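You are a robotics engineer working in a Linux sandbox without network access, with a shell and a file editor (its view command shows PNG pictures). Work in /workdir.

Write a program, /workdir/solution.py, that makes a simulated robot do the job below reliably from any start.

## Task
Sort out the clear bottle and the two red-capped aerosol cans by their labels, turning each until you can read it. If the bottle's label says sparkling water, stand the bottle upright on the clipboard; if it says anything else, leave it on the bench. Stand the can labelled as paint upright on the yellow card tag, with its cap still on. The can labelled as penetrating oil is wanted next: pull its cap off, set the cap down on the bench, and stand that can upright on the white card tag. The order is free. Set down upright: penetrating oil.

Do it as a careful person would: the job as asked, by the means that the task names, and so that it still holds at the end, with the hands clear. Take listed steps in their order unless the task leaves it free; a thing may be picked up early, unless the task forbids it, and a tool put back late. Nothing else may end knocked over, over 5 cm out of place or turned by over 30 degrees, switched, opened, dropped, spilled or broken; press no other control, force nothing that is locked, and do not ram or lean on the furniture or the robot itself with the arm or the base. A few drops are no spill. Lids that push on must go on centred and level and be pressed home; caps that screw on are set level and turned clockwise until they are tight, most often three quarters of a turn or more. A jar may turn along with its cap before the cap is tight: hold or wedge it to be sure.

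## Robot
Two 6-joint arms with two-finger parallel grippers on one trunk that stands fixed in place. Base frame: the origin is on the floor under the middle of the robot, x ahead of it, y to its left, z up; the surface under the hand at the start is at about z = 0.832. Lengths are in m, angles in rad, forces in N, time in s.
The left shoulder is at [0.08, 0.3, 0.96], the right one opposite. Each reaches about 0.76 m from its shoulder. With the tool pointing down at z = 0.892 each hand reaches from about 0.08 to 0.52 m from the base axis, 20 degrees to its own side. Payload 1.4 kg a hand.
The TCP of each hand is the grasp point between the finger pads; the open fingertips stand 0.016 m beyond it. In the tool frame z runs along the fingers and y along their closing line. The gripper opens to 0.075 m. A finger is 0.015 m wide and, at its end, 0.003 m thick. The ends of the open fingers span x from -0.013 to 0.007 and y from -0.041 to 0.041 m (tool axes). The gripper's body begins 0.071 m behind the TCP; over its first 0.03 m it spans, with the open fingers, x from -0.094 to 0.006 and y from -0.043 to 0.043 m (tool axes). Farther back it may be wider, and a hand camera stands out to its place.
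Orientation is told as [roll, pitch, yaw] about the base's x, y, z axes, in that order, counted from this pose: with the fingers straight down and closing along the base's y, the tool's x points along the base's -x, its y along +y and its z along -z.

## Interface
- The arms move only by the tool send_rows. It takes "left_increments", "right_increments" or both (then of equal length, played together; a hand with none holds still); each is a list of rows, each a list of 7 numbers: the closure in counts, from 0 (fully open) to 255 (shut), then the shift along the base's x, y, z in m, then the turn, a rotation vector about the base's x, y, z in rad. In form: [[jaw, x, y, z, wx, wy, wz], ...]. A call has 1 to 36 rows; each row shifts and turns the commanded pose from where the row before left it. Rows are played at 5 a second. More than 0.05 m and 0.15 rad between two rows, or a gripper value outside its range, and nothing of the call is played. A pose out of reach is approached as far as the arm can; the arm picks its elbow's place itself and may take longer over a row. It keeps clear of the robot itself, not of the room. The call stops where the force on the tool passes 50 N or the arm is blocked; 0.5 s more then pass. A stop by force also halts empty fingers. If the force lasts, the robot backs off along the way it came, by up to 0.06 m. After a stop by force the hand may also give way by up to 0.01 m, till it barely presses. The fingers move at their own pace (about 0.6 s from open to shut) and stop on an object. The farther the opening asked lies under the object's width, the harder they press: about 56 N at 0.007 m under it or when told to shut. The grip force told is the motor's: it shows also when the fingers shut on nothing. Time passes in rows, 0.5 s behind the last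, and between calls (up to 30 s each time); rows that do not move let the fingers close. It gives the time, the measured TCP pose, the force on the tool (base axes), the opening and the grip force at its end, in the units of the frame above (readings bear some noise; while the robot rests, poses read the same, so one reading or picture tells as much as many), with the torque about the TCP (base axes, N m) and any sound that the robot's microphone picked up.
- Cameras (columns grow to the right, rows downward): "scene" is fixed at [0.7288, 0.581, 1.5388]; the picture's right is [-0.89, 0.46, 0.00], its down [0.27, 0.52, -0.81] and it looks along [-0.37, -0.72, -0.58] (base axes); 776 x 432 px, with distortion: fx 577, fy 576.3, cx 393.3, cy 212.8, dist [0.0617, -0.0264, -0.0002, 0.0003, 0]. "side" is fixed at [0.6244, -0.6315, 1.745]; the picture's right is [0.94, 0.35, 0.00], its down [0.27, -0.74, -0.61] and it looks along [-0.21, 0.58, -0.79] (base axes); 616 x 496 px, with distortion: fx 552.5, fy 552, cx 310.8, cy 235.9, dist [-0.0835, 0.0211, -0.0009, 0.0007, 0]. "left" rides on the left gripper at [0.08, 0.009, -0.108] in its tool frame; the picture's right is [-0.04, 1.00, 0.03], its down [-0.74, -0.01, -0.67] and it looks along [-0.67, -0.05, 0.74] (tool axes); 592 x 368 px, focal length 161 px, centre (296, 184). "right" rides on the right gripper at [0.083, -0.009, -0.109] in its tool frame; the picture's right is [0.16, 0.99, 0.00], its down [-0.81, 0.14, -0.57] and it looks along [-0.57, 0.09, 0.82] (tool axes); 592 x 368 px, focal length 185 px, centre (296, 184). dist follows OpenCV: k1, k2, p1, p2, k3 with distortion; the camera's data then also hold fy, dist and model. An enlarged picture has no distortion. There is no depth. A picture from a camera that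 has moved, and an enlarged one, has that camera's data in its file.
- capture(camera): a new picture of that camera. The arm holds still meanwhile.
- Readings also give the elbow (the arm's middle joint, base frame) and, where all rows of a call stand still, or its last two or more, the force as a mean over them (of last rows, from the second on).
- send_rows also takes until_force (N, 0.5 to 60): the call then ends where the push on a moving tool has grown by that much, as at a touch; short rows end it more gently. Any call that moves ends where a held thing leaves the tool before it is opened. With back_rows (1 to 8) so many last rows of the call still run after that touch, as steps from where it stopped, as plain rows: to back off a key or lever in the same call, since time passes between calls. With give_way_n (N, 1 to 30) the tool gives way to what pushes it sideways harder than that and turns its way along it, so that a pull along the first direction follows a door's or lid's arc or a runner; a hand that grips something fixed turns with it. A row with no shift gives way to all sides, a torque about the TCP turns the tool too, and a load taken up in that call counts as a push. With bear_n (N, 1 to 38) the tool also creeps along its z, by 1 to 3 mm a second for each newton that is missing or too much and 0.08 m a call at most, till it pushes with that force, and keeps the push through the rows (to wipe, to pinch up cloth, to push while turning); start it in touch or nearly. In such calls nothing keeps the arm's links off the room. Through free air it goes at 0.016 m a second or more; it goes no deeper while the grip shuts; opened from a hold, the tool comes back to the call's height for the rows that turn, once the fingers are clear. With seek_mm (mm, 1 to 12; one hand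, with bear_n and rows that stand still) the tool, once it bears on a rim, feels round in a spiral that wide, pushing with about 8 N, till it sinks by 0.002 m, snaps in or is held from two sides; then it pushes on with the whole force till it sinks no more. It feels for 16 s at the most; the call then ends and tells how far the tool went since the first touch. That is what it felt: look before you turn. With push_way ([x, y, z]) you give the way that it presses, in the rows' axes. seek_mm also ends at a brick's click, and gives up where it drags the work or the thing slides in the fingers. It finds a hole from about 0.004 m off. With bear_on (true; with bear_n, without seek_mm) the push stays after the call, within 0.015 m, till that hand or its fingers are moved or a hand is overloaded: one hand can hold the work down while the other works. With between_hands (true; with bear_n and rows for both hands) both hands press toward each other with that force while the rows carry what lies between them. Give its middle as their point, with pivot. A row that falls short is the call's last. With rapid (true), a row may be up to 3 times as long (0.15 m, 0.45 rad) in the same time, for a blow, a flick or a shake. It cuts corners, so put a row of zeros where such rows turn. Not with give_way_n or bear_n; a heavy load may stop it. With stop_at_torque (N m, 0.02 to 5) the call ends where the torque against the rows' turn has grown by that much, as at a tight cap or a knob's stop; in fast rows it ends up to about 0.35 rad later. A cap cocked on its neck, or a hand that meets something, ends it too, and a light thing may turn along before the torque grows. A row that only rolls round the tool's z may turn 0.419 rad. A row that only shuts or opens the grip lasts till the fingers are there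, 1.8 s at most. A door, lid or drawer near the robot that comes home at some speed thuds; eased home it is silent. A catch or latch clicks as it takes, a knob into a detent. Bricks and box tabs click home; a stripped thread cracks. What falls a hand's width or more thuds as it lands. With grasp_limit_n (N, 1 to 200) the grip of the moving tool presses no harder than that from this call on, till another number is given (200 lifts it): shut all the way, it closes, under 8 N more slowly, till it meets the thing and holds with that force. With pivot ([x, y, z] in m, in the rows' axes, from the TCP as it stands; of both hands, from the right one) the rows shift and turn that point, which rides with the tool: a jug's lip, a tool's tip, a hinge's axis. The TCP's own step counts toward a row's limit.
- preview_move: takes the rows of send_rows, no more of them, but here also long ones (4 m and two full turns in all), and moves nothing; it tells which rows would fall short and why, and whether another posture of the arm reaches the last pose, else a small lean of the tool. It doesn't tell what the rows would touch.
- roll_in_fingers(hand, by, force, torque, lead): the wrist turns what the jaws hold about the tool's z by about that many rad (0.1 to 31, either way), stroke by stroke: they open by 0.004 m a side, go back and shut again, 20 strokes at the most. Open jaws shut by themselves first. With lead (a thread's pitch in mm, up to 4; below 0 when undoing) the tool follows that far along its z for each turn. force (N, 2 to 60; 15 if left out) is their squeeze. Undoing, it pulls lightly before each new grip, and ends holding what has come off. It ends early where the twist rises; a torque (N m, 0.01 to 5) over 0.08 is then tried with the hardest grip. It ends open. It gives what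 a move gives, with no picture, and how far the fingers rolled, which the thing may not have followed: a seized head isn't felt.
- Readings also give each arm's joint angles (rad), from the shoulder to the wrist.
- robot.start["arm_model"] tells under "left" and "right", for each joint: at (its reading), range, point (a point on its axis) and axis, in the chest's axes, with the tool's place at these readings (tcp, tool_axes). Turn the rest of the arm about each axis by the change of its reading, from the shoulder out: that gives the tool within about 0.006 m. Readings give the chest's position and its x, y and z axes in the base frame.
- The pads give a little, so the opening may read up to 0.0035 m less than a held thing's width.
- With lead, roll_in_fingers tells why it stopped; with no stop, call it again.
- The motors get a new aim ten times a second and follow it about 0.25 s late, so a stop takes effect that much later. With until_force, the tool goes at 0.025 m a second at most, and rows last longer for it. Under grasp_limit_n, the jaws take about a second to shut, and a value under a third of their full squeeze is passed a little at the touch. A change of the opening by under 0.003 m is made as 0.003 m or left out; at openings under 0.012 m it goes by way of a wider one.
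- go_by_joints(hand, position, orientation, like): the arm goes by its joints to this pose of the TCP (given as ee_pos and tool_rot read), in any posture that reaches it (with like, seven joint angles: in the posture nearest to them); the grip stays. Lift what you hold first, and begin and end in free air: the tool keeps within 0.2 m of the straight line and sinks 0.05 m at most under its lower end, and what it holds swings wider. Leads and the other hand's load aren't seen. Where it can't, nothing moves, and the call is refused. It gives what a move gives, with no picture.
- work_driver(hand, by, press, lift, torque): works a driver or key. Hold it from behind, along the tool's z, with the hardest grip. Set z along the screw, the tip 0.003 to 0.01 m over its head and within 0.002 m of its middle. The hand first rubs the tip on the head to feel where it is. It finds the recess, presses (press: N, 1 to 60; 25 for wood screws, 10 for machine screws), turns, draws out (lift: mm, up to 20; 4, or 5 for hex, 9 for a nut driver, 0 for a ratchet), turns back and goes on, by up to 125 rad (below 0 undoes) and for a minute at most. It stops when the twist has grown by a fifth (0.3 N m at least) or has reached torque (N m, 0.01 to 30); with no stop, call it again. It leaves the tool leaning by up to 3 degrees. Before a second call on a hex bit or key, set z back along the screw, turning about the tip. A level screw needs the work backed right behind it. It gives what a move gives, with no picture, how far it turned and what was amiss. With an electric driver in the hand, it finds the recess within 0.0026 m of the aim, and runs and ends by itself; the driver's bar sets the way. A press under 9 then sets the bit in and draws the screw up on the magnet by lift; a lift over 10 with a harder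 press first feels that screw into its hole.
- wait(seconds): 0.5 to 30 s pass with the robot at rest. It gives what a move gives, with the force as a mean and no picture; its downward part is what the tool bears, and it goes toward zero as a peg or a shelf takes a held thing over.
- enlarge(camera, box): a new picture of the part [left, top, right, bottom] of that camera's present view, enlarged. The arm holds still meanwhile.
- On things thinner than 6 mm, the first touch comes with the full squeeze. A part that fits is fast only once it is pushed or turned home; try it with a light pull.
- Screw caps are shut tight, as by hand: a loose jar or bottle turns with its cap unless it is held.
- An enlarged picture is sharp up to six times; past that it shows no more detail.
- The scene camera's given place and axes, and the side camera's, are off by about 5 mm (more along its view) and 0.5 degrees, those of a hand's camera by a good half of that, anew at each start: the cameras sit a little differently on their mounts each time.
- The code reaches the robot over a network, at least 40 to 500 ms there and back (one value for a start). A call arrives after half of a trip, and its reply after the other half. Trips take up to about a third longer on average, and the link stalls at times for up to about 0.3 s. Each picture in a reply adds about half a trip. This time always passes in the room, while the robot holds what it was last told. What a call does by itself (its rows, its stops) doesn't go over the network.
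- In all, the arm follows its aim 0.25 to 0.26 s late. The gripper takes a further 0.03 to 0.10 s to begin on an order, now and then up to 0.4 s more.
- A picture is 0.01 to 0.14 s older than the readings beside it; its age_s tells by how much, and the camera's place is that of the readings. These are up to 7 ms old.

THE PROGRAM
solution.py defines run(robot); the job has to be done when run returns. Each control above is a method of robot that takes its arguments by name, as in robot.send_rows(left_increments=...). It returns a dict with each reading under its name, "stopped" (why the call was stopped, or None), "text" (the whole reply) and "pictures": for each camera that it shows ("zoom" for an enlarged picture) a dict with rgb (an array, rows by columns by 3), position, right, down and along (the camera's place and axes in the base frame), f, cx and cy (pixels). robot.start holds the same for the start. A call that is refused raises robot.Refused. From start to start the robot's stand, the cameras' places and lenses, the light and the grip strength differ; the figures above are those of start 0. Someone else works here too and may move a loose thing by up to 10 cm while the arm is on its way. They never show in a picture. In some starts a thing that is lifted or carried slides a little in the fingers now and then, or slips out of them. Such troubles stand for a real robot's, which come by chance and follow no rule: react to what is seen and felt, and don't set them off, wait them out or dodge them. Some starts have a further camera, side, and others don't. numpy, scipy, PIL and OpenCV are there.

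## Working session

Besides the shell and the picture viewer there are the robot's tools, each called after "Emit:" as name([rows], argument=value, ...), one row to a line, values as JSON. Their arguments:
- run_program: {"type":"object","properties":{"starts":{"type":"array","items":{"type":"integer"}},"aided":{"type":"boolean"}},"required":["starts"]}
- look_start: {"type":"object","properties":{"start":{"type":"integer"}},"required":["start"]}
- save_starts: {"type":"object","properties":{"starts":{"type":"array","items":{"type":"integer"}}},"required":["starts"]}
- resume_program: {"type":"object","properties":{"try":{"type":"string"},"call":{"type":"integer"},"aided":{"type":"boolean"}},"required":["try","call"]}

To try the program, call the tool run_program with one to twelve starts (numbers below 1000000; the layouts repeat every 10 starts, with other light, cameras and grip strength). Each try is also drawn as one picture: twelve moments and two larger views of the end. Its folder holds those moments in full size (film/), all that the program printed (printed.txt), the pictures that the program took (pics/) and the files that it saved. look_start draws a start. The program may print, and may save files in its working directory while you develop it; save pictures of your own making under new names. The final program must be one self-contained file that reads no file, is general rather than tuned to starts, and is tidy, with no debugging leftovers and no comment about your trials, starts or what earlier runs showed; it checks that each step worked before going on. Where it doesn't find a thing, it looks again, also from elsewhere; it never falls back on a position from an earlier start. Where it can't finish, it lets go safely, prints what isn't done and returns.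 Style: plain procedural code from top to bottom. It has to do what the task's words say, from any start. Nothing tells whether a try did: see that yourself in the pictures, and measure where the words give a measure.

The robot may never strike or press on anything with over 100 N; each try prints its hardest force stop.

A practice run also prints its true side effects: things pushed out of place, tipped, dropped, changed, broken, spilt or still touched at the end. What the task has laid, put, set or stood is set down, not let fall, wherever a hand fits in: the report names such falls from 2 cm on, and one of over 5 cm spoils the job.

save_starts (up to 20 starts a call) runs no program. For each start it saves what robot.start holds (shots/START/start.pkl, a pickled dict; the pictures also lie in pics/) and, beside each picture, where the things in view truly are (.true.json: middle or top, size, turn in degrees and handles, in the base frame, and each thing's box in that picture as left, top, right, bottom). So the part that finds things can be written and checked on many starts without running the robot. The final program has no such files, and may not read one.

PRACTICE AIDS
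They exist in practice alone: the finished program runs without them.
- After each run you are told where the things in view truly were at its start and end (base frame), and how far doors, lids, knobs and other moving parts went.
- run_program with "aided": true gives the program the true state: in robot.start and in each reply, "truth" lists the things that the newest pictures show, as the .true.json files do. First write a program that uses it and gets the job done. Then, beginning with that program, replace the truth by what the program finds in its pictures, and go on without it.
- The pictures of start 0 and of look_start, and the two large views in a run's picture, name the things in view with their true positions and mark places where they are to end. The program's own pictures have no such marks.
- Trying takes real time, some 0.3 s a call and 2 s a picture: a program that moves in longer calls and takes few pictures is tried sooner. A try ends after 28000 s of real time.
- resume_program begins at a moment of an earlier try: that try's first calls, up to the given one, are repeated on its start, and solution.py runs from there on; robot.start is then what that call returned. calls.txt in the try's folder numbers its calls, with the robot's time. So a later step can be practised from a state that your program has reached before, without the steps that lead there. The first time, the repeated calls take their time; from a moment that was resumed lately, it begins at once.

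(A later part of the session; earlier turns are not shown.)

```bash
cd /workdir; cat src/20_fit.py src/30_move.py
```

```text
# ---------------------------------------------------------------- fitting outlines to pictures

def can_shape(seam, height):
    """A capped aerosol can. Walls are (radius, z, radius, z); rings are (radius, z), the last being the top."""
    return {"radius": 0.033, "height": height, "colour": "red", "patch": (0.0323, seam, height), "sure": 0.33,
            "walls": [(0.0323, 0.008, 0.0323, seam - 0.012), (0.0324, seam + 0.004, 0.032, height - 0.006)],
            "rings": [(0.0323, 0.005), (0.0325, seam), (0.0315, height - 0.002)]}


SHORT_CAN, TALL_CAN = can_shape(0.130, 0.175), can_shape(0.147, 0.198)
BOTTLE = {"radius": 0.032, "height": 0.216, "colour": "yellow", "patch": (0.0155, 0.200, 0.216), "sure": 0.3,
          "walls": [(0.031, 0.014, 0.031, 0.060), (0.032, 0.066, 0.032, 0.111), (0.0157, 0.203, 0.0157, 0.213)],
          "rings": [(0.028, 0.002), (0.032, 0.0645), (0.032, 0.113), (0.0157, 0.199), (0.015, 0.2155)]}
FLASK = {"radius": 0.045, "height": 0.265, "colour": "blue", "patch": (0.038, 0.01, 0.18), "sure": 0.3,
         "walls": [(0.038, 0.012, 0.038, 0.175), (0.036, 0.195, 0.034, 0.255)],
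         "rings": [(0.038, 0.008), (0.037, 0.187), (0.032, 0.263)]}


def sample(image, uv):
    """The image's values at pixel positions, zero outside it."""
    flat = np.asarray(uv, np.float32).reshape(-1, 2)
    padded = np.resize(flat, (-(-len(flat) // 1024), 1024, 2))
    values = cv2.remap(image, padded, None, cv2.INTER_LINEAR)
    return values.reshape(-1, *image.shape[2:])[:len(flat)].reshape(*np.shape(uv)[:-1], *image.shape[2:])


def inside(pic, uv, border=1):
    height, width = pic["rgb"].shape[:2]
    return np.all((uv >= border) & (uv <= np.array([width, height]) - 1 - border), -1)


def ramp(x, low, high):
    return np.clip((x - low) / (high - low), 0, 1)


def colour_map(rgb, colour):
    """How surely each pixel has that colour, from 0 to 1."""
    r, g, b = np.moveaxis(rgb.astype(np.float32) + 4, -1, 0)
    if colour == "red":
        return ramp(1 - g / r, 0.5, 0.66) * ramp(1 - b / r, 0.25, 0.4) * ramp(r, 40, 70)
    if colour == "yellow":
        return ramp(1 - b / g, 0.3, 0.48) * ramp(g / r, 0.6, 0.72) * ramp(r / g, 0.7, 0.85) * ramp(g, 70, 120)
    return ramp(1 - r / b, 0.2, 0.4) * ramp(1 - g / b, 0.1, 0.22) * ramp(b, 35, 60)


def facing(pic, centre, half_width, half_height, pixel, eye=None):
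    """The picture redrawn upright on the plane through centre that faces the eye, at a given pixel size (m)."""
    eye = pic["position"] if eye is None else eye
    along = unit(centre - eye)
    right = unit(np.cross(along, UP))
    down = np.cross(along, right)
    cols, rows = int(half_width / pixel), int(half_height / pixel)
    u, v = np.meshgrid(np.arange(-cols, cols + 1), np.arange(-rows, rows + 1))
    uv = project(pic, centre + pixel * (u[..., None] * right + v[..., None] * down))
    shrink = np.linalg.norm(uv[rows, cols + 1] - uv[rows, cols])
    rgb = cv2.GaussianBlur(pic["rgb"].astype(np.float32), (0, 0), max(0.4 * shrink, 0.3))
    return {"rgb": cv2.remap(rgb, uv.astype(np.float32), None, cv2.INTER_LINEAR, borderMode=cv2.BORDER_REPLICATE),
            "valid": inside(pic, uv).astype(np.float32), "position": eye, "right": right, "down": down,
            "along": along, "f": np.linalg.norm(centre - eye) / pixel, "cx": cols + 0.5, "cy": rows + 0.5}


def outline(shape, eye, step=0.004):
    """Points and tangents of the edges that a round thing shows to an eye, in its own frame."""
    facing_eye, far = bearing(eye), np.hypot(eye[0], eye[1])
    points, tangents = [], []
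    for r0, z0, r1, z1 in shape["walls"]:
        t = np.linspace(0, 1, max(5, int((z1 - z0) / step)))[:, None]
        for side in (1, -1):
            out = ahead(facing_eye + side * np.arccos(min(r0 / far, 1)))
            low, high = r0 * out + z0 * UP, r1 * out + z1 * UP
            points.append(low + t * (high - low))
            tangents.append(unit(high - low) + 0 * t)
    for r, z in shape["rings"]:
        whole = z == shape["rings"][-1][1] and eye[2] > z
        half = 0.96 * np.pi if whole else 0.8 * np.arccos(min(r / far, 1))
        angle = facing_eye + np.linspace(-half, half, max(7, int(1.5 * half * r / step)))
        points.append(r * ahead(angle) + z * UP)
        tangents.append(ahead(angle + np.pi / 2))
    return np.concatenate(points), np.concatenate(tangents)


def normals_in(pic, points, tangents):
    uv = project(pic, points)
    return uv, unit(project(pic, points + 0.001 * tangents) - uv) @ np.array([[0.0, 1.0], [-1.0, 0.0]])


def edge_tensor(pic):
    """The colour gradient's second moments at each pixel."""
    rgb = cv2.GaussianBlur(22 * np.sqrt(pic["rgb"].astype(np.float32) + 8), (0, 0), 1.0)
    gx, gy = cv2.Sobel(rgb, -1, 1, 0, scale=0.125), cv2.Sobel(rgb, -1, 0, 1, scale=0.125)
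    tensor = np.stack([np.mean(gx * gx, -1), np.mean(gx * gy, -1), np.mean(gy * gy, -1)], -1)
    return tensor * pic["valid"][..., None]


def edge_strength(tensor, normal):
    """How clearly an edge runs square to the normal, from 0 to 1."""
    nx, ny = normal[..., 0], normal[..., 1]
    across = tensor[..., 0] * nx * nx + 2 * tensor[..., 1] * nx * ny + tensor[..., 2] * ny * ny
    lengthwise = tensor[..., 0] + tensor[..., 2] - across
    slope = np.sqrt(np.maximum(across - 3 * lengthwise, 0))
    return slope / (slope + 5)


def snap(pic, tensor, curve, guess, leeway, reach=5.0):
    """Adjusts the parameters of curve until it lies on the picture's edges. Gives them and the edges' support."""
    guess, leeway = np.array(guess, float), np.asarray(leeway, float)
    offsets = np.arange(-2.5 * reach, 2.5 * reach + 0.1, 0.5)
    for spreads in (np.geomspace(reach, 1.5, 8), np.geomspace(2.0, 1.0, 6)):
        uv, normal = normals_in(pic, *curve(guess))
        slopes = np.stack([np.sum((project(pic, curve(guess + 0.01 * nudge)[0]) - uv) * normal, -1) / 0.01
                           for nudge in np.diag(leeway)], -1)
        edges = edge_strength(sample(tensor, uv[:, None] + offsets[:, None] * normal[:, None]), normal[:, None])
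        peaks = edges * ((edges >= np.roll(edges, 1, 1)) & (edges >= np.roll(edges, -1, 1)))
        change = np.zeros(len(guess))
        for spread in spreads:
            near = np.exp(-0.5 * ((offsets - (slopes @ change)[:, None]) / spread) ** 2)
            pull = peaks ** 3 * near
            total = pull.sum(1) + 1e-9
            weight = total / (total + 0.06) / spread ** 2
            change = np.linalg.solve(slopes.T * weight @ slopes + 4 * np.eye(len(guess)),
                                     slopes.T @ (weight * (pull @ offsets) / total) - 4 * guess / leeway)
        guess += change * leeway
    return guess, np.max(peaks * near, 1)


def patch_points(shape, eye):
    """Points on a thing's coloured part, and points just around that part as the eye sees it."""
    r, low, high = shape["patch"]
    front = bearing(eye)[..., None]
    on = [r * ahead(front + np.linspace(-0.9, 0.9, 5)) + (low + t * (high - low)) * UP for t in (0.2, 0.5, 0.8)]
    around = [(r + 0.008) * ahead(front + np.array([-np.pi / 2, np.pi / 2])) + z * UP
              for z in np.linspace(low, high, 4)]
    behind = np.where(eye[..., 2:] > high, front + np.pi, front)
    on.append(0.8 * r * ahead(behind + np.linspace(-1.2, 1.2, 7)) + (high - 0.002) * UP)
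    around.append(r * ahead(behind + np.linspace(-0.9, 0.9, 6)) + (high + 0.011) * UP)
    return np.concatenate(on, -2), np.concatenate(around, -2)


def fit_round(pic, shape, foot, shift, depth, lean, axis=UP):
    """Finds a round thing within shift (across the view), depth (along it) and lean (rad) of where it's expected."""
    half = shape["height"] / 2
    centre = foot + half * axis
    view = facing(pic, centre, 1.3 * shape["radius"] + shift + 0.02, 1.4 * half + shift + 0.025, 0.0005)
    tensor = edge_tensor(view)
    frame = turned(np.cross(UP, axis))
    ways = np.stack([view["right"], view["down"], view["along"]])
    hinges = np.stack([np.cross(UP, view["right"]), view["right"]])

    def placed(q):
        rot = turned(q[3:] @ hinges) @ frame
        return centre + q[:3] @ ways - half * rot[:, 2], rot

    def curve(q):
        base, rot = placed(q)
        return base + points @ rot.T, tangents @ rot.T

    def colour_pixels(q):
        base, rot = placed(q)
        return [project(view, base + part @ rot.T) for part in patch_points(shape, (pic["position"] - base) @ rot)]

    points, tangents = outline(shape, (pic["position"] - foot) @ frame)
    colour = cv2.GaussianBlur(colour_map(view["rgb"], shape["colour"]) * view["valid"], (0, 0), 1.5)
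    span = int(shift / 0.002) + 1
    layers = [cv2.dilate(edge_strength(tensor, ahead(k * np.pi / 16).astype(np.float32)), np.ones((5, 5)))
              for k in range(16)] + [colour]
    layers = np.stack([cv2.GaussianBlur(layer, (0, 0), 1.5)[::4, ::4] for layer in layers])
    windows = np.lib.stride_tricks.sliding_window_view(np.pad(layers, ((0, 0), (span, span), (span, span))),
                                                       (2 * span + 1, 2 * span + 1), (1, 2))

    def mean_when_shifted(layer, uv):
        u, v = np.clip(np.rint(uv / 4).astype(int), 0, np.array(layers.shape[:0:-1]) - 1).T
        return windows[layer, v, u].mean(0)

    tries = []
    depth_step = 0.025 * np.linalg.norm(centre - pic["position"])
    for away in depth_step * np.arange(-int(depth / depth_step), int(depth / depth_step) + 1):
        for tilt in 0.03 * np.arange(-int(lean / 0.03), int(lean / 0.03) + 1):
            q = np.array([0, 0, away, tilt, 0])
            uv, normal = normals_in(view, *curve(q))
            on, around = colour_pixels(q)
            score = (mean_when_shifted(np.rint(bearing(normal) * 16 / np.pi).astype(int) % 16, uv)
                     + 0.15 * (mean_when_shifted(16, on) - mean_when_shifted(16, around)))
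            row, col = np.unravel_index(np.argmax(score), score.shape)
            q[:2] = 0.002 * (np.array([col, row]) - span) * (1 + 0.025 * away / depth_step)
            tries.append((score.max(), q))
    best = None
    for _, q in sorted(tries, key=lambda item: -item[0])[:5]:
        for reach in (4.0, 2.0):
            base, rot = placed(q)
            points, tangents = outline(shape, (pic["position"] - base) @ rot)
            q, support = snap(view, tensor, curve, q, [shift, shift, depth, lean, lean], reach)
        base, rot = placed(q)
        seen = sample(view["valid"], project(view, curve(q)[0]))
        on, around = [sample(colour, uv).mean() for uv in colour_pixels(q)]
        fit = {"foot": base, "axis": rot[:, 2], "colour": on, "seen": seen.mean(),
               "score": support.sum() / max(seen.sum(), 0.6 * len(seen)) + 0.1 * (on - around)}
        if best is None or fit["score"] > best["score"]:
            best = fit
    return best


# ---------------------------------------------------------------- moving the hands and taking pictures

OPEN, SHUT = 0, 255
CROSSING = 0.25
# Outline of one open finger as the hand's camera sees it (tool frame).
FINGER_EDGES = [[(0.0007, 0.0375, 0.015), (-0.0064, 0.0375, 0.0171), (-0.0112, 0.0375, 0.0148),
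                 (-0.0159, 0.0375, 0.0115), (-0.024, 0.0375, 0.006)],
                [(0.006, 0.0403, 0.0106), (0.006, 0.0422, -0.0005), (0.006, 0.0443, -0.0116),
                 (0.006, 0.0468, -0.0191), (0.006, 0.0523, -0.032), (0.006, 0.0579, -0.045)],
                [(0.006, 0.0377, 0.0152), (0.006, 0.0389, 0.0152)]]


def reading(cell, hand):
    reply = cell["reply"]
    return (np.array(reply[hand + "_ee_pos"]),
            Rotation.from_euler("xyz", reply[hand + "_tool_rot"]).as_matrix() @ FINGERS_DOWN)


def tool(cell, hand):
    """The tool's pose: its reading, corrected by what the hand's camera has shown."""
    pos, rot = reading(cell, hand)
    return pos + cell["offset"][hand], rot @ cell["trim"][hand]


def pose_of(cell, hand):
    pos, rot = tool(cell, hand)
    return pose_at(pos, bearing(np.cross(rot[:, 1], UP)), np.arctan2(-rot[2, 2], -rot[2, 0]))


def gap(cell, hand):
    return cell["reply"][hand + "_finger_gap"]


def play(cell, rows, **options):
    """Plays rows of shifts and turns, given by hand. A call that is stopped raises RuntimeError."""
    cell["reply"] = cell["robot"].send_rows(**options, **{
        hand + "_increments": [[cell["jaw"][hand], *map(float, row)] for row in rows[hand]] for hand in rows})
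    if cell["reply"]["stopped"]:
        raise RuntimeError(cell["reply"]["stopped"])


def rows_to(cell, hand, pose, load, speed):
    """Rows for a straight, softly begun and ended move (None: stay), at whose end the arm allows for that load."""
    pos, rot = reading(cell, hand)
    shift = turn = np.zeros(3)
    if pose is not None:
        shift, turn = pose[:3] - cell["offset"][hand] - pos, turn_between(rot @ cell["trim"][hand], axes_of(pose))
    borne, cell["load"][hand] = cell["load"][hand], load
    seconds = max(np.linalg.norm(shift) / speed, 0.3 * np.linalg.norm(turn) / speed, abs(load - borne) / 6)
    count = min(int(5 * seconds) + 2, 36)
    shares = np.r_[0, np.arange(0.5, count - 1), count - 1] / (count - 1)
    aims = [strained(hand, pos + s * shift, turned(s * turn) @ rot, borne + s * (load - borne)) for s in shares]
    return [np.r_[b[0] - a[0], turn_between(a[1], b[1])] for a, b in zip(aims, aims[1:])]


def move(cell, hand, pose, speed=0.15):
    play(cell, {hand: rows_to(cell, hand, pose, cell["load"][hand], speed)})


def bear(cell, **loads):
    """The named hands take up these downward loads (N; below 0 they press down) where they stand."""
    rows = {hand: rows_to(cell, hand, None, load, 0.1) for hand, load in loads.items()}
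    count = max(map(len, rows.values()))
    play(cell, {hand: rows[hand] + [np.zeros(6)] * (count - len(rows[hand])) for hand in rows})


def set_jaws(cell, hand, jaw, **options):
    cell["jaw"][hand] = jaw
    play(cell, {hand: np.zeros((4, 6))}, **options)


def overhead(cell, poses, level):
    """The poses at the height where no part of the hand is lower than level above the bench."""
    lowest = np.min(axes_of(poses)[..., 2, :] @ HAND_BALLS[:, :3].T - HAND_BALLS[:, 3], -1)
    return shifted(poses, up=cell["bench"] + level - lowest - poses[..., 2])


def standing(cell, *but):
    return [thing for thing in cell["things"] if thing["at"] is not None and all(thing is not b for b in but)]


def travel(cell, hand, pose):
    """Takes the hand up, across above all that stands on the bench, and down to a pose."""
    ends = np.array([pose_of(cell, hand), pose])
    for level in (CROSSING, CROSSING + 0.06):
        high = np.maximum(overhead(cell, ends, level), ends)
        if clearance(*posture(hand, np.linspace(*high, 20))[1:], standing(cell)).min() > 0.025:
            break
    if high[0, 2] > ends[0, 2] + 0.01:
        move(cell, hand, high[0])
    move(cell, hand, high[1], 0.18)
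    if high[1, 2] > pose[2]:
        move(cell, hand, pose, 0.12)


def park(cell, hand):
    travel(cell, hand, np.array([0.24, 0.27 * SIDE[hand], cell["bench"] + 0.29, -0.25 * SIDE[hand], 0.9]))


def corrected(cell, camera, pic):
    """A picture with the corrections found for its camera's place."""
    if camera not in SIDE:
        return dict(pic, position=pic["position"] + cell["offset"][camera])
    (read_pos, read_rot), (pos, rot) = reading(cell, camera), tool(cell, camera)
    twist = rot @ read_rot.T
    return dict(pic, position=pos + twist @ (pic["position"] - read_pos) + rot @ cell["seat"][camera],
                **{key: twist @ pic[key] for key in ("right", "down", "along")})


def lens(cell, camera):
    """The camera's data as it stands now, without a new picture."""
    pic = cell["robot"].start["pictures"][camera]
    if camera in SIDE:
        (start_pos, start_rot), (pos, rot) = reading({"reply": cell["robot"].start}, camera), reading(cell, camera)
        twist = rot @ start_rot.T
        pic = dict(pic, position=pos + twist @ (pic["position"] - start_pos),
                   **{key: twist @ pic[key] for key in ("right", "down", "along")})
    return corrected(cell, camera, pic)


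def picture(cell, camera):
    return corrected(cell, camera, cell["robot"].capture(camera=camera)["pictures"][camera])


def close_up(cell, camera, foot, radius, low, high):
    """An enlarged picture of an upright cylinder, or None where that is out of view."""
    view = lens(cell, camera)
    uv = project(view, [foot + radius * ahead(k * np.pi / 4) + z * UP for k in range(8) for z in (low, high)])
    first, last = np.maximum(uv.min(0), 0), np.minimum(uv.max(0), view["rgb"].shape[1::-1])
    if np.any(last - first < 12):
        return None
    reply = cell["robot"].enlarge(camera=camera, box=[int(v) for v in (*first, *last)])
    return corrected(cell, camera, reply["pictures"]["zoom"])


def camera_seat(pic, pos, rot):
    """From a picture of the open fingers: how far the camera sits off its told place, and the fit's support."""
    corners = [np.array(edge) * [1, side, 1] for edge in FINGER_EDGES for side in (1, -1)]
    pieces = [(a + t * (b - a), unit(b - a)) for edge in corners for a, b in zip(edge, edge[1:])
              for t in (0.125, 0.375, 0.625, 0.875)]
    points, tangents = np.moveaxis(np.array(pieces), 1, 0) @ rot.T
    view = facing(pic, pos, 0.09, 0.06, 0.0005)
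    tensor = edge_tensor(view)

    def curve(shift):
        return pos + points - rot @ shift, tangents

    def match(shift):
        uv, normal = normals_in(view, *curve(shift))
        return edge_strength(sample(tensor, uv), normal).mean()

    steps = np.arange(-0.01, 0.0101, 0.001)
    guess = max((rot.T @ (a * view["right"] + b * view["down"]) for a in steps for b in steps), key=match)
    shift, support = snap(view, tensor, curve, guess, [0.006] * 3, 2.0)
    return shift, support.mean()
```

```bash
cd /workdir; cat src/40_survey.py src/50_label.py
```

```text
# ---------------------------------------------------------------- finding things and places

# Flat places: half length and width of the card or paper, how far these may vary, and the surface's height.
TAG = {"half": (0.0635, 0.038), "spread": 0.002, "top": 0.001, "within": 0.012}
SHEET = {"half": (0.142, 0.103), "spread": 0.02, "top": 0.005, "within": 0.03}


def colour_peaks(pic, shape, bench):
    """Spots on the bench where a thing of that shape would explain the colour seen, best first."""
    x, y = np.meshgrid(np.arange(0.24, 0.8, 0.007), np.arange(-0.65, 0.65, 0.007))
    feet = np.stack([x, y, bench + 0 * x], -1)
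    colour = colour_map(pic["rgb"], shape["colour"])
    on, around = [sample(colour, project(pic, feet[..., None, :] + part)).mean(-1)
                  for part in patch_points(shape, pic["position"] - feet)]
    score = cv2.GaussianBlur(on - 0.7 * around, (0, 0), 0.5)
    peaks = (score >= cv2.dilate(score, np.ones((15, 15)))) & (score > 0.33)
    return feet[peaks][np.argsort(-score[peaks])]


def measure(cell, camera, shapes, spot, shift, depth, lean=0.13):
    """The fit of the shape that a close-up of the spot shows, or None where none of them stands out."""
    pic = close_up(cell, camera, spot, 0.03 + shift, -shift, max(shape["height"] for shape in shapes) + shift / 2)
    if pic is None:
        return None
    fits = sorted((dict(fit_round(pic, shape, spot, shift, depth, lean if camera in SIDE else 0.015), shape=shape)
                   for shape in shapes), key=lambda fit: -fit["score"])
    print("fit", camera, [(f["shape"]["height"], round(f["score"], 2), round(float(f["colour"]), 2), round(float(f["seen"]), 2)) for f in fits], np.round((fits[0]["foot"] - spot) * 1e3), np.round(np.degrees(fits[0]["axis"][:2]), 1))  # DEV
    cell.setdefault("fits", []).append((camera, spot, fits))  # DEV
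    needed = max([fits[0]["shape"]["sure"]] + [fit["score"] + 0.03 for fit in fits[1:]])
    return fits[0] if fits[0]["score"] >= needed else None


def foot_at_height(cell, camera, fit, height):
    """Where a fitted thing is, given that it is upright and its foot at that height."""
    if camera in SIDE:
        pos = tool(cell, camera)[0]
        return np.r_[(pos + turned(np.cross(fit["axis"], UP)) @ (fit["foot"] - pos))[:2], height]
    eye, half = lens(cell, camera)["position"], fit["shape"]["height"] / 2
    ray = fit["foot"] + half * fit["axis"] - eye
    return np.r_[eye[:2] + ray[:2] * (height + half - eye[2]) / ray[2], height]


def align_hand(cell, hand, fit, foot):
    """Corrects the hand's pose so that the thing its camera has fitted stands upright on that foot."""
    pos, rot = tool(cell, hand)
    righting = turned(np.cross(fit["axis"], UP))
    cell["trim"][hand] = cell["trim"][hand] @ rot.T @ righting @ rot
    cell["offset"][hand] = cell["offset"][hand] + foot - pos - righting @ (fit["foot"] - pos)


def find_standing(cell, camera, pic, thing, taken):
    """The thing's fit in this camera, or None. It's sought where it was, then wherever its colour shows."""
    spots = list(colour_peaks(pic, thing["shapes"][0], cell["bench"]))
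    if thing["at"] is not None:
        spots = [thing["at"]] + [spot for spot in spots if 0.025 < dist(spot, thing["at"]) < 0.5]
    for spot in [spot for spot in spots if all(dist(spot, at) > 0.055 for at in taken)][:4]:
        fit = measure(cell, camera, thing["shapes"], spot, *((0.05, 0.1) if camera in SIDE else (0.035, 0.05)))
        if fit and fit["colour"] > 0.15:
            fit["at"] = foot_at_height(cell, camera, fit, cell["bench"])
            if all(dist(fit["at"], at) > 0.055 for at in taken):
                return fit
    return None


def top_view(pic, bench, things):
    """The bench as seen from above, without what the things hide, and where it shows white or yellow paper."""
    centre = np.array([0.55, 0.0, bench])
    view = facing(pic, centre, 0.66, 0.34, 0.002, centre + [-0.01, 0, 50])
    for thing in things:
        rim = thing["at"] + (thing["shape"]["radius"] + 0.004) * ahead(np.arange(0, 6.3, 0.3))
        top = min(thing["shape"]["height"] / (pic["position"][2] - bench), 0.9)
        shadow = rim + (rim - pic["position"]) * [1, 1, 0] * top / (1 - top)
        cv2.fillConvexPoly(view["valid"], cv2.convexHull(np.int32(np.rint(project(view, np.r_[rim, shadow])))), 0)
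    middle = np.s_[20:-85, 80:-80]
    wood = np.median(np.r_[view["rgb"][middle][view["valid"][middle] > 0], [[128, 128, 128]]], 0)
    r, g, b = np.moveaxis(np.log((view["rgb"] + 4) / (wood + 4)), -1, 0)
    papers = {"white": ramp(b, 0.3, 0.55) * ramp(b - g, -0.15, -0.03) * ramp(r, 0, 0.15),
              "yellow": ramp(g, 0.1, 0.3) * ramp(g - b, 0.1, 0.25)}
    return dict(view, **{name: cv2.morphologyEx(np.float32(paper), cv2.MORPH_CLOSE, np.ones((7, 7)))
                         for name, paper in papers.items()})


def find_flat(view, bench, place):
    """The tag or clipboard as a top view shows it, or None."""
    (length, width), spread = place["half"], place["spread"]
    valid, paper = view["valid"][::2, ::2], view[place["colour"]][::2, ::2]
    span = 0.004 * np.arange(-int(375 * (length + spread)) - 3, int(375 * (length + spread)) + 4)
    grid = span[None, :, None] * view["right"] + span[:, None, None] * view["down"]
    turns, scores = np.radians(np.arange(0, 180, 6)), []
    for turn in turns:
        out = np.maximum(np.abs(grid @ ahead(turn)) - length, np.abs(grid @ ahead(turn + np.pi / 2)) - width)
        core, ring = np.float32(out < -spread / 2), np.float32(np.abs(out - spread - 0.007) < 0.005)
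        scores.append(cv2.filter2D(valid * (2 * paper - 1), -1, core / core.sum(), borderType=cv2.BORDER_CONSTANT)
                      + cv2.filter2D(valid * (0.2 - 2.2 * paper), -1, ring / ring.sum()))
    scores, tensor, best = np.array(scores), edge_tensor(view), None
    along, across = [np.linspace(-1, 1, int(half / 0.002)) * (1 - 0.016 / half) for half in (length, width)]
    rim = np.array([(t, s, 0) for s in (1, -1) for t in along] + [(s, t, 1) for s in (1, -1) for t in across])
    for _ in range(3):
        k, row, col = np.unravel_index(np.argmax(scores), scores.shape)
        score = scores[k, row, col]
        scores[:, max(row - 12, 0):row + 13, max(col - 12, 0):col + 13] = -1
        middle = np.array([0.55 - 0.002 * (2 * row + 0.5 - view["cy"]), -0.002 * (2 * col + 0.5 - view["cx"]), bench])

        def curve(q):
            ways = ahead(turns[k] + q[2] + np.array([0, np.pi / 2]))
            return middle + np.r_[q[:2], 0] + (rim[:, :2] * (q[3:] + place["half"])) @ ways, ways[np.int32(rim[:, 2])]

        q, support = snap(view, tensor, curve, np.zeros(5), [0.03, 0.03, 0.2, spread, spread], 3 + 150 * spread)
        shown = sample(view["valid"], project(view, curve(q)[0]))
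        edges = support.sum() / max(shown.sum(), 1)
        least = min(support[rim[:, 2] == side].sum() for side in (0, 1))
        print("flat", place["name"], np.round(middle[:2] + q[:2], 3), "score %.2f edges %.2f least %.1f shown %.2f" % (score, edges, least, shown.mean())) if score > 0.2 else 0  # DEV
        if score > 0.3 and edges > 0.45 and least > 4 and (best is None or score + edges > best["score"]):
            best = {"at": middle + np.r_[q[:2], 0], "turn": turns[k] + q[2], "score": score + edges}
    return best


def scan(cell, camera):
    """What one camera finds of the things and places, by name."""
    wide = cell["robot"].capture(camera=camera)["pictures"][camera]
    fits = {}
    for thing in cell["things"]:
        others = [fits.get(other["name"], other)["at"] for other in cell["things"] if other is not thing]
        fit = thing["shapes"] and find_standing(cell, camera, corrected(cell, camera, wide), thing,
                                                [at for at in others if at is not None])
        if fit:
            fits[thing["name"]] = fit
    seen = {name: {"at": fit["at"], "shape": fit["shape"], "shapes": [fit["shape"]]} for name, fit in fits.items()}
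    if camera in SIDE:
        plumb = max((fit for fit in fits.values() if fit["shape"] is not FLASK),
                    key=lambda fit: fit["score"] * fit["seen"], default=None)
        if plumb is None:
            return {}
        align_hand(cell, camera, plumb, plumb["at"])
    hiding = list(seen.values()) + [thing for thing in standing(cell) if thing["name"] not in seen]
    view = top_view(corrected(cell, camera, wide), cell["bench"], hiding)
    for place in cell["places"]:
        found = find_flat(view, cell["bench"], place)
        if found:
            seen[place["name"]] = found
    return seen


def survey(cell, needed, every_camera=False):
    """Finds all anew, camera by camera, then from elsewhere if a needed item is missing. Gives the names found."""
    items = {item["name"]: item for item in cell["things"] + cell["places"]}
    wanted = {item["name"] for item in needed}
    containers = {thing["name"] for thing in cell["things"] if "label" in thing}
    looks = [(camera, None) for camera in cell["fixed"] + list(SIDE)]
    looks += [(hand, np.array([x, y * SIDE[hand], cell["bench"] + 0.34, heading * SIDE[hand], 1.05]))
              for x, y, heading in ((0.27, 0.06, 0.0), (0.36, 0.4, -1.0)) for hand in SIDE]
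    found = set()
    for camera, pose in looks:
        if found >= wanted and (pose is not None or found >= containers and not every_camera):
            break
        if pose is not None:
            travel(cell, camera, pose)
        seen = scan(cell, camera)
        common = [items[name]["at"] - seen[name]["at"] for name in (found & set(seen)) - {"clipboard", "flask"}]
        shift = np.median(common, 0) if common else np.zeros(3)
        cell["offset"][camera] = cell["offset"][camera] + shift
        cell.setdefault("scans", []).append((camera, seen, cell.pop("fits", [])))  # DEV
        for name in set(seen) - found:
            items[name].update(seen[name], at=seen[name]["at"] + shift)
        found |= set(seen)
        if pose is not None:
            park(cell, camera)
    print("survey", {n: np.round(items[n]["at"][:2], 3).tolist() for n in sorted(found)}, {c: np.round(s * 1e3).tolist() for c, s in cell["offset"].items()})  # DEV
    return found


# ---------------------------------------------------------------- reading labels

LABEL_LOW, LABEL_HIGH, LABEL_PIXEL = 0.055, 0.128, 0.0002


def unrolled(pic, fit):
    """The side of a container that faces the camera, laid flat."""
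    rot, radius = turned(np.cross(UP, fit["axis"])), fit["shape"]["radius"]
    angle = bearing((pic["position"] - fit["foot"]) @ rot) + np.arange(-1.25, 1.25, LABEL_PIXEL / radius)
    points = radius * ahead(angle) + np.arange(LABEL_HIGH, LABEL_LOW, -LABEL_PIXEL)[:, None, None] * UP
    return cv2.remap(pic["rgb"], np.float32(project(pic, fit["foot"] + points @ rot.T)), None, cv2.INTER_CUBIC)


def letter_shape(letter, stroke, narrowing):
    """A letter drawn light on dark, with capitals 14 pixels high."""
    canvas = np.zeros((220, 200), np.uint8)
    cv2.putText(canvas, letter, (30, 140), cv2.FONT_HERSHEY_SIMPLEX, 4, 255, 2)
    canvas = cv2.resize(canvas, None, fx=narrowing, fy=1, interpolation=cv2.INTER_AREA)
    canvas = cv2.dilate(np.float32(canvas > 0), cv2.getStructuringElement(cv2.MORPH_ELLIPSE, (stroke, stroke)))
    inked = np.flatnonzero(canvas.any(0))
    canvas = canvas[42 - stroke // 2:(168 if letter.islower() else 154) + stroke // 2, inked[0] - 10:inked[-1] + 11]
    scale = 14 / (86 + stroke)
    return cv2.GaussianBlur(cv2.resize(canvas, None, fx=scale, fy=scale, interpolation=cv2.INTER_AREA), (0, 0), 0.8)


def word_score(sheet, word):
    """How well the word's letters, one after the other, match some line of print on the sheet; 1 at the most."""
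    grey, best = cv2.cvtColor(np.float32(sheet), cv2.COLOR_RGB2GRAY), 0.0
    styles = [[letter_shape(letter, stroke, narrowing) for letter in text]
              for text in (word.capitalize(), word.upper()) for stroke in (9, 19) for narrowing in (0.7, 0.9, 1.1)]
    for capital in np.geomspace(0.0036, 0.016, 16):
        scale = 14 * LABEL_PIXEL / capital
        page = cv2.GaussianBlur(cv2.resize(grey, None, fx=scale, fy=scale, interpolation=cv2.INTER_AREA), (0, 0), 0.6)
        page += np.float32(4 * (np.indices(page.shape).sum(0) % 2))  # keeps blank paper from matching
        page = cv2.copyMakeBorder(page, 0, 24, 0, 24, cv2.BORDER_REPLICATE)
        for letters in styles:
            total, size = 0.0, (page.shape[0] - 24, page.shape[1] - 24)
            for letter in letters:
                match = cv2.matchTemplate(page, letter, cv2.TM_CCOEFF_NORMED)[:size[0], :size[1]]
                match = cv2.dilate(np.dstack([match, -match]), np.ones((3, 1)))
                total = cv2.erode(total + (1 - match) ** 2 / len(letters), np.ones((1, 3)))
                step = letter.shape[1] - 1
                total = np.pad(total[:, :-step], ((0, 0), (step, 0), (0, 0)), constant_values=1)
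            best = max(best, 1 - np.sqrt(total.min()))
    return best


def label_sheet(cell, camera, thing):
    """The label's side that this camera sees, laid flat, or None."""
    fit = measure(cell, camera, thing["shapes"], thing["at"], 0.045, 0.05)
    pic = fit and close_up(cell, camera, fit["foot"] + 0.09 * (fit["axis"] - UP), 0.035, LABEL_LOW, LABEL_HIGH)
    return unrolled(pic, fit) if pic else None


def in_plain_sight(cell, thing, eyes):
    label = thing["at"] + 0.09 * UP
    line = label + np.linspace(0, 0.25, 12)[:, None] * unit(eyes - label)[..., None, :]
    return clearance(line, 0.012, standing(cell, thing)) > 0


def next_vantage(cell, thing, viewed):
    """A hand and a pose above the bench from which its camera sees a side not yet viewed, or None."""
    side, far, skew, dip = (axis.ravel() for axis in np.meshgrid(
        np.radians(np.arange(70, 291, 5)), (0.25, 0.31, 0.38), np.linspace(-0.75, 0.75, 7), (0.55, 0.75, 0.95)))
    poses = pose_at(thing["at"] + far[:, None] * ahead(side), side - np.pi + skew, dip)
    poses = overhead(cell, shifted(poses, back=-0.13), CROSSING)
    news = np.min(np.abs(wrap(side[:, None] - np.array(viewed))), 1, initial=1.2)
    best = (0, None)
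    for hand in SIDE:
        view, (pos, rot), axes = lens(cell, hand), tool(cell, hand), axes_of(poses)
        eyes = poses[:, :3] + axes @ ((view["position"] - pos) @ rot)
        ends = (thing["at"] + np.array([[0.0], [thing["shape"]["height"]]]) * UP - poses[:, None, :3]) @ axes
        slack, centres, radii = posture(hand, poses)
        good = (inside(view, project(view, pos + ends @ rot.T), 12).all(1) & in_plain_sight(cell, thing, eyes)
                & (slack > 0.08) & (clearance(centres, radii, standing(cell)) > 0.03) & (np.abs(poses[:, 1]) < 0.45))
        merit = good * (news > 0.3) * (1 + news - far - 0.15 * np.abs(skew))
        if merit.max() > best[0]:
            best = (merit.max(), (hand, poses[np.argmax(merit)]))
    return best[1]
```

```bash
cd /workdir; cat dev/e4.py dev/trace.py dev/lib.py dev/t8.py dev/ed.py; cat /tmp/a.py
```

```text
def fresh():
    return [dict(name=n,at=None,shapes=s,stray=0.2,label=None) for n,s in(('can1',[TALL_CAN,SHORT_CAN]),('can2',[SHORT_CAN,TALL_CAN]),('bottle',[BOTTLE]))]+[dict(name='flask',at=None,shapes=[FLASK],stray=0.2)]
def run(robot):
    cell=dict(robot=robot,reply=robot.start,jaw={h:0 for h in SIDE},load={h:0 for h in SIDE},offset={h:np.zeros(3) for h in robot.start['pictures']},seat={h:np.zeros(3) for h in SIDE},trim={h:np.eye(3) for h in SIDE},shift={},
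      fixed=[c for c in('scene','side') if c in robot.start['pictures']],bench=robot.start['right_ee_pos'][2]-0.053,things=fresh(),
      places=[dict(TAG,name='white tag',colour='white',at=None),dict(TAG,name='yellow tag',colour='yellow',at=None),dict(SHEET,name='clipboard',colour='white',at=None)])
    for h in SIDE:
        park(cell,h);cell['seat'][h],s=camera_seat(picture(cell,h),*tool(cell,h));print('seat',cell['seat'][h],s)
    out={}
    for c in cell['fixed']+list(SIDE):
        cell['things']=fresh();cell['fits']=[];out[c]=(scan(cell,c),cell.pop('fits'))
    cell['things']=fresh();survey(cell,cell['things'][:3],True);labels=[]
    for th in standing(cell)[:3]:
        viewed=[np.pi,2.3,1.6] if th['shape']['height']!=0.198 else [np.pi,-2.3,-1.6]
        for _ in range(2 if th['name']=='bottle' else 1):
            v=next_vantage(cell,th,viewed);print('vantage',th['name'],v)
            if v:
                travel(cell,*v);viewed.append(bearing(lens(cell,v[0])['position']-th['at']))
                labels.append((th['shape']['height'],int(np.degrees(viewed[-1])),label_sheet(cell,v[0],th)));park(cell,v[0])
        for c in cell['fixed']+list(SIDE): labels.append((th['shape']['height'],c+'%d'%np.degrees(bearing(lens(cell,c)['position']-th['at'])),label_sheet(cell,c,th)))
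    pickle.dump((out,[l for l in labels if l[2] is not None],robot.start['truth']),open('out.pkl','wb'))

import pickle, types
_run = run
def run(robot):
    LOG=[];out=open('trace.txt','w')
    def note(*a): out.write(' '.join(str(x) for x in a)+'\n');out.flush()
    globals()['print']=note
    np.set_printoptions(precision=4,suppress=True,linewidth=200)
    import sys
    n=[0,0]
    def wrapped(name):
        def f(**k):
            r=getattr(robot,name)(**k);n[0]+=1
            st=[];fr=sys._getframe(1);cell=None
            while fr and fr.f_code.co_name!='run':
                st.append(fr.f_code.co_name);cell=fr.f_locals.get('cell',cell);fr=fr.f_back
            e=dict(n=n[0],name=name,args=k,stack=st,reply={a:b for a,b in r.items() if a not in('pictures','text')})
            if cell: e['cell']=pickle.loads(pickle.dumps({a:b for a,b in cell.items() if a in('offset','trim','seat','things','places','bench')}))
            if r.get('pictures'):
                n[1]+=1;e['pic']=n[1]
                for c,p in r['pictures'].items():
                    e['cam']={a:b for a,b in (corrected(cell,k['camera'],p) if cell else p).items() if a!='rgb'}
                note('  #%d'%n[0],name,k['camera'],'<'.join(st[1:4]))
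            elif name=='send_rows':
                h='left' if 'left_increments' in k else 'right';rows=np.array(k[h+'_increments'])
                note('  #%d'%n[0],'t%.0f'%r['clock'],h[0],'d',np.int32(np.rint(rows[:,1:4].sum(0)*1e3)).tolist(),'p',np.round(np.array(r[h+'_ee_pos'])*1e3,1).tolist(),'r',np.round(np.degrees(r[h+'_tool_rot']),1).tolist(),'F',r[h+'_contact_force'],'g',r[h+'_finger_gap'],r[h+'_gripper_force'],'<'.join([s for s in st if s not in('play','move','move_exactly')][:2]),r['stopped'] or '',{a:b for a,b in r.items() if 'sound' in a or 'hear' in a or 'short' in a} or '')
            LOG.append(e);return r
        return f
    start=robot.start
    if globals().get('NO_SIDE',lambda s:False)(start): start=dict(start,pictures={c:p for c,p in start['pictures'].items() if c!='side'});note('NO SIDE')
    proxy=types.SimpleNamespace(start=start,Refused=robot.Refused,**{k:wrapped(k) for k in('send_rows','capture','enlarge','wait','preview_move','go_by_joints')})
    try: _run(proxy)
    finally: pickle.dump(LOG,open('log.pkl','wb'))
import glob,pickle,sys
from sheet import *
for f in sorted(glob.glob('/workdir/src/*.py')): exec(compile(open(f).read(),f,'exec'))
np.set_printoptions(precision=1,suppress=True,linewidth=200)
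def runlog(n,s): return pickle.load(open(f'/workdir/runs/{n:03d}_start{s}/log.pkl','rb'))
def foot(s,name):
    t=[t for t in truth(s%10)+truth(s%10+10) if t['name']==name][0];return np.r_[t['centre'][:2],t['foot_top_z'][0]]
SH={'penetrating oil can':SHORT_CAN,'spray can':TALL_CAN,'water bottle':BOTTLE}
def tpose(r,h): return np.array(r[h+'_ee_pos']),Rotation.from_euler('xyz',r[h+'_tool_rot']).as_matrix()@FINGERS_DOWN
def drawfit(pic,shape,f,px=0.0006,hw=0.06):
    v=facing(pic,f['foot']+f['axis']*shape['height']/2,hw,0.14,px);im=np.clip(v['rgb'],0,255).astype(np.uint8).copy()
    R=turned(np.cross(UP,f['axis']));P,_=outline(shape,(pic['position']-f['foot'])@R)
    for u in project(v,f['foot']+P@R.T): cv2.circle(im,tuple(np.int32(u*16)),14,(0,255,0),-1,cv2.LINE_AA,4)
    return im
def joints(hand,pos,rot):
    along = rot[..., 2]
    wrist = pos - TCP_OFFSET * rot[..., 0] - HAND_LENGTH * along
    az=bearing(wrist - mount(hand));out = ahead(az)
    across = np.cross(UP, out)
    sideways = np.sum(along * across, -1)
    link = unit(along - sideways[..., None] * across)
    knuckle = wrist - WRIST_LINK * link
    shoulder = mount(hand) + SHOULDER_OUT * out
    far, high = np.sum((knuckle - shoulder) * out, -1), knuckle[..., 2] - SHOULDER_Z
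    span = np.hypot(far, high)
    bend = np.arccos(np.clip((span ** 2 - UPPER_ARM ** 2 - FOREARM ** 2) / (2 * UPPER_ARM * FOREARM), -1, 1))
    lean = np.arctan2(far, high) - np.arctan2(FOREARM * np.sin(bend), UPPER_ARM + FOREARM * np.cos(bend))
    nod = wrap(np.arctan2(np.sum(link * out, -1), link[..., 2]) - lean - bend - KINK)
    crown = np.cross(link, across)
    roll = np.arctan2(np.sum(crown * rot[..., 1], -1),-np.sum(crown * rot[..., 0], -1))
    return np.array([az,lean,bend+KINK,nod,np.arcsin(sideways),roll])
import functools,os
@functools.lru_cache(None)
def picfiles(n,s): return sorted([f for f in glob.glob(f'/workdir/runs/{n:03d}_start{s}/pics/*.png') if not os.path.basename(f).startswith('000_')],key=lambda f:int(os.path.basename(f).split('_')[0]))
def getpic(n,s,e): return dict(e['cam'],rgb=cv2.imread(picfiles(n,s)[e['pic']-1])[...,::-1].copy())
from lib import *
np.set_printoptions(precision=2)
NM={0.175:'penetrating oil can',0.198:'spray can',0.216:'water bottle',0.265:'vacuum flask'}
ims=[];lab=[]
for d in sys.argv[1:]:
  for f in sorted(glob.glob(f'/workdir/runs/{int(d):03d}_*/out.pkl')):
    out,labels,T=pickle.load(open(f,'rb'));print(f.split('/')[3])
    P={t['name']:np.array(t['centre']) for t in T if t['name'] in NM.values() or t['name']=='clipboard'};tags=sorted(t['centre'] for t in T if t['name']=='bundle tag');P['white tag']=np.array(tags[0]);P['yellow tag']=np.array(tags[-1])
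    for c,(seen,fits) in out.items():
        s=[]
        for n,v in seen.items():
            k=NM[v['shape']['height']] if 'shape' in v else n
            s.append(k[:2]+('%d,%d'%tuple((v['at']-P[k])[:2]*1e3) if k in P else '?'))
        print('  ',c[:2],' '.join(s),'|',' '.join(NM[F[0]['shape']['height']][0]+'/'.join('%d'%(100*x['score']) for x in F) for _,_,F in fits))
    for h,c,im in labels:
        if not isinstance(c,str): ims.append(im);lab.append('%s %s'%(f.split('/')[3][-2:],c))
sheet(ims,7,228,208,'../view/a.png',lab)
def sub(p,a,b):
    p='/workdir/'+p;s=open(p).read();assert s.count(a)==1,(p,a,s.count(a));open(p,'w').write(s.replace(a,b))
def func(p,name,new):
    import re
    p='/workdir/'+p;s=open(p).read();a=s.index('def %s('%name);m=re.search(r'\n\n\n(?=\S)',s[a:]);b=a+m.start() if m else len(s.rstrip('\n'))
    open(p,'w').write(s[:a]+new.strip('\n')+s[b:])
import sys; sys.path.insert(0,'/workdir/dev')
from lib import *
import time
for f in sorted(glob.glob('/workdir/runs/006_*/out.pkl')):
    for h,c,im in pickle.load(open(f,'rb'))[1]:
        t0=time.time();print(h,c,{w:round(float(word_score(im,w)),2) for w in('sparkling','water','paint','penetrating','oil')},round(time.time()-t0,1))
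```

```bash
cd /workdir/dev; python3 t8.py 7; cat sheet.py
```

```text
007_start41
   sc sp-9,-4 pe-9,-3 wa-8,-6 ye-9,-6 cl-3,-5 | s69/57 p60/49 w61
   si sp-5,-9 pe-5,-8 wa-6,-9 wh-9,-11 ye-8,-13 cl-4,-16 | s59/51 p72/58 w58
   le sp13,2 pe7,5 wa1,19 wh8,2 ye6,4 cl19,4 | s51/44 p63/50 w54
   ri sp-20,18 pe-35,12 wa-21,2 wh-21,5 ye-13,21 cl20,16 | s59/53 p65/51 w58
007_start42
   sc sp6,1 pe6,3 wa3,0 ye5,-2 cl12,-6 | s66/54 p76/64 w15 w56
   si sp-6,3 pe-6,4 wa-6,1 wh-10,1 ye-8,0 cl-3,-3 | s63/59 p68/56 w54
   le pe-4,8 wa-1,18 wh0,4 ye5,13 cl28,7 | s53/51 p64/56 p35/34 s52/51 w44
   ri pe49,-127 pe-6,-3 wa-10,-7 wh-2,0 ye0,0 cl23,1 | p49/45 s53/47 p62/52 w49
007_start44
   sc sp-3,0 pe-2,2 wa-4,0 wh-5,-1 ye-5,0 cl3,0 | s60/56 p63/53 w21 w60
   si sp0,-8 pe0,-5 wa0,-11 wh-1,-7 ye-4,-6 cl4,-3 | s67/55 p63/48 w57
   le sp8,-10 wa-5,-9 wh5,-10 ye10,-20 | s59/49 p53/52 w20 w16 w48
   ri sp0,7 pe4,6 wa-16,-16 wh1,5 ye6,7 cl17,6 | s54/49 p58/45 w57
007_start45
   sc sp9,-6 pe9,-3 wa8,-8 wh6,-7 ye9,-11 cl7,-16 | s60/57 p67/59 w60
   si sp12,-3 pe13,-3 wa11,-2 va12,-2 wh10,-3 ye8,-3 cl13,0 | s66/58 p61/52 w13 w50 v53
   le sp6,-1 pe7,0 wa-2,10 va11,3 wh6,-3 ye11,-4 cl23,-7 | s55/47 p68/58 w56 v46
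   ri sp-19,23 pe-35,11 wa-20,7 va-43,17 wh-23,8 ye-15,21 cl17,17 | s55/45 s53/42 p61/57 w57 v48
007_start46
   sc sp-4,16 pe-3,11 wa-5,17 va-12,32 wh-7,12 ye-2,11 cl5,11 | s65/57 p68/52 w45 v45
   si sp-3,-3 pe-4,-6 wa-4,0 wh-7,-4 ye-3,-7 cl15,-8 | s59/54 p62/50 w52
   le sp7,15 pe16,15 wh9,8 ye15,19 cl54,17 | s56/51 s56/51 p55/49 w17
   ri sp6,-5 pe89,266 wa53,60 wh5,-3 cl15,-1 | s55/51 p49/39 w39
007_start47
   sc sp0,3 pe-2,4 wa0,1 va? wh-1,2 ye-2,2 cl5,1 | s68/59 p69/57 w60 v52
   si sp1,-2 wa0,-3 va? wh-2,-3 ye0,-6 cl18,-15 | s59/54 p63/61 w50 v57
   le pe5,7 wh13,-1 | p54/39 p55/45 p32/31 w20 w27 w15
   ri pe17,-12 sp76,45 wh12,-4 ye8,-15 cl17,-11 | p63/48 p38/37 s32/30 s53/49 w17 w41
007_start48
   sc sp6,-2 pe7,-10 wa8,-7 wh6,-8 ye3,-5 cl10,1 | s60/51 p63/56 w15 w56
   si sp-1,-7 pe-2,-12 wa-2,-12 wh-6,-10 ye-5,-10 cl2,-1 | s67/58 p55/50 w50
   le sp32,14 pe-5,19 wa-6,25 wh8,11 cl53,24 | s50/45 p60/56 w57
   ri sp13,7 pe1,-3 wa-7,-14 wh3,0 cl23,4 | s52/47 p59/54 w55
007_start49
   sc sp-1,6 pe-1,6 wa-2,9 wh-5,4 ye-5,4 cl-5,4 | s53/49 p57/52 w21 w58
   si pe0,-10 sp0,-8 wa0,-7 va0,-15 ye-3,-7 cl3,0 | p56/44 s65/50 w23 w57 v40
   le sp11,5 pe5,5 wa0,19 va0,4 wh8,0 ye13,4 cl30,-2 | s58/51 p61/48 w57 v51
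   ri sp8,10 pe1,-2 wa-102,-105 va13,18 wh1,-1 cl15,3 | s45/38 p55/48 w30 v49
import pickle,numpy as np,cv2,sys,json
def load(i): return pickle.load(open(f'/workdir/shots/{i}/start.pkl','rb'))
def truth(i):
    out={}
    import glob
    for f in sorted(glob.glob(f'/workdir/shots/{i}/pics/*.true.json')):
        for t in json.load(open(f))['things']:
            out[(t['name'],tuple(t['centre']) if 'centre' in t else str(t))]=t
    return list(out.values())
def sheet(ims,cols,w,h,name,labels=None):
    rows=(len(ims)+cols-1)//cols
    S=np.zeros((rows*h,cols*w,3),np.uint8)
    for k,im in enumerate(ims):
        s=min(w/im.shape[1],h/im.shape[0])
        im=cv2.resize(im,None,fx=s,fy=s,interpolation=cv2.INTER_AREA if s<1 else cv2.INTER_CUBIC)[:h,:w]
        if im.ndim==2: im=np.dstack([im]*3)
        im=np.ascontiguousarray(im)
        if labels: 
            cv2.putText(im,str(labels[k]),(4,16),0,0.5,(0,0,0),3);cv2.putText(im,str(labels[k]),(4,16),0,0.5,(255,255,0),1)
        S[k//cols*h:k//cols*h+im.shape[0],k%cols*w:k%cols*w+im.shape[1]]=im
    cv2.imwrite(name,S[...,::-1])
```

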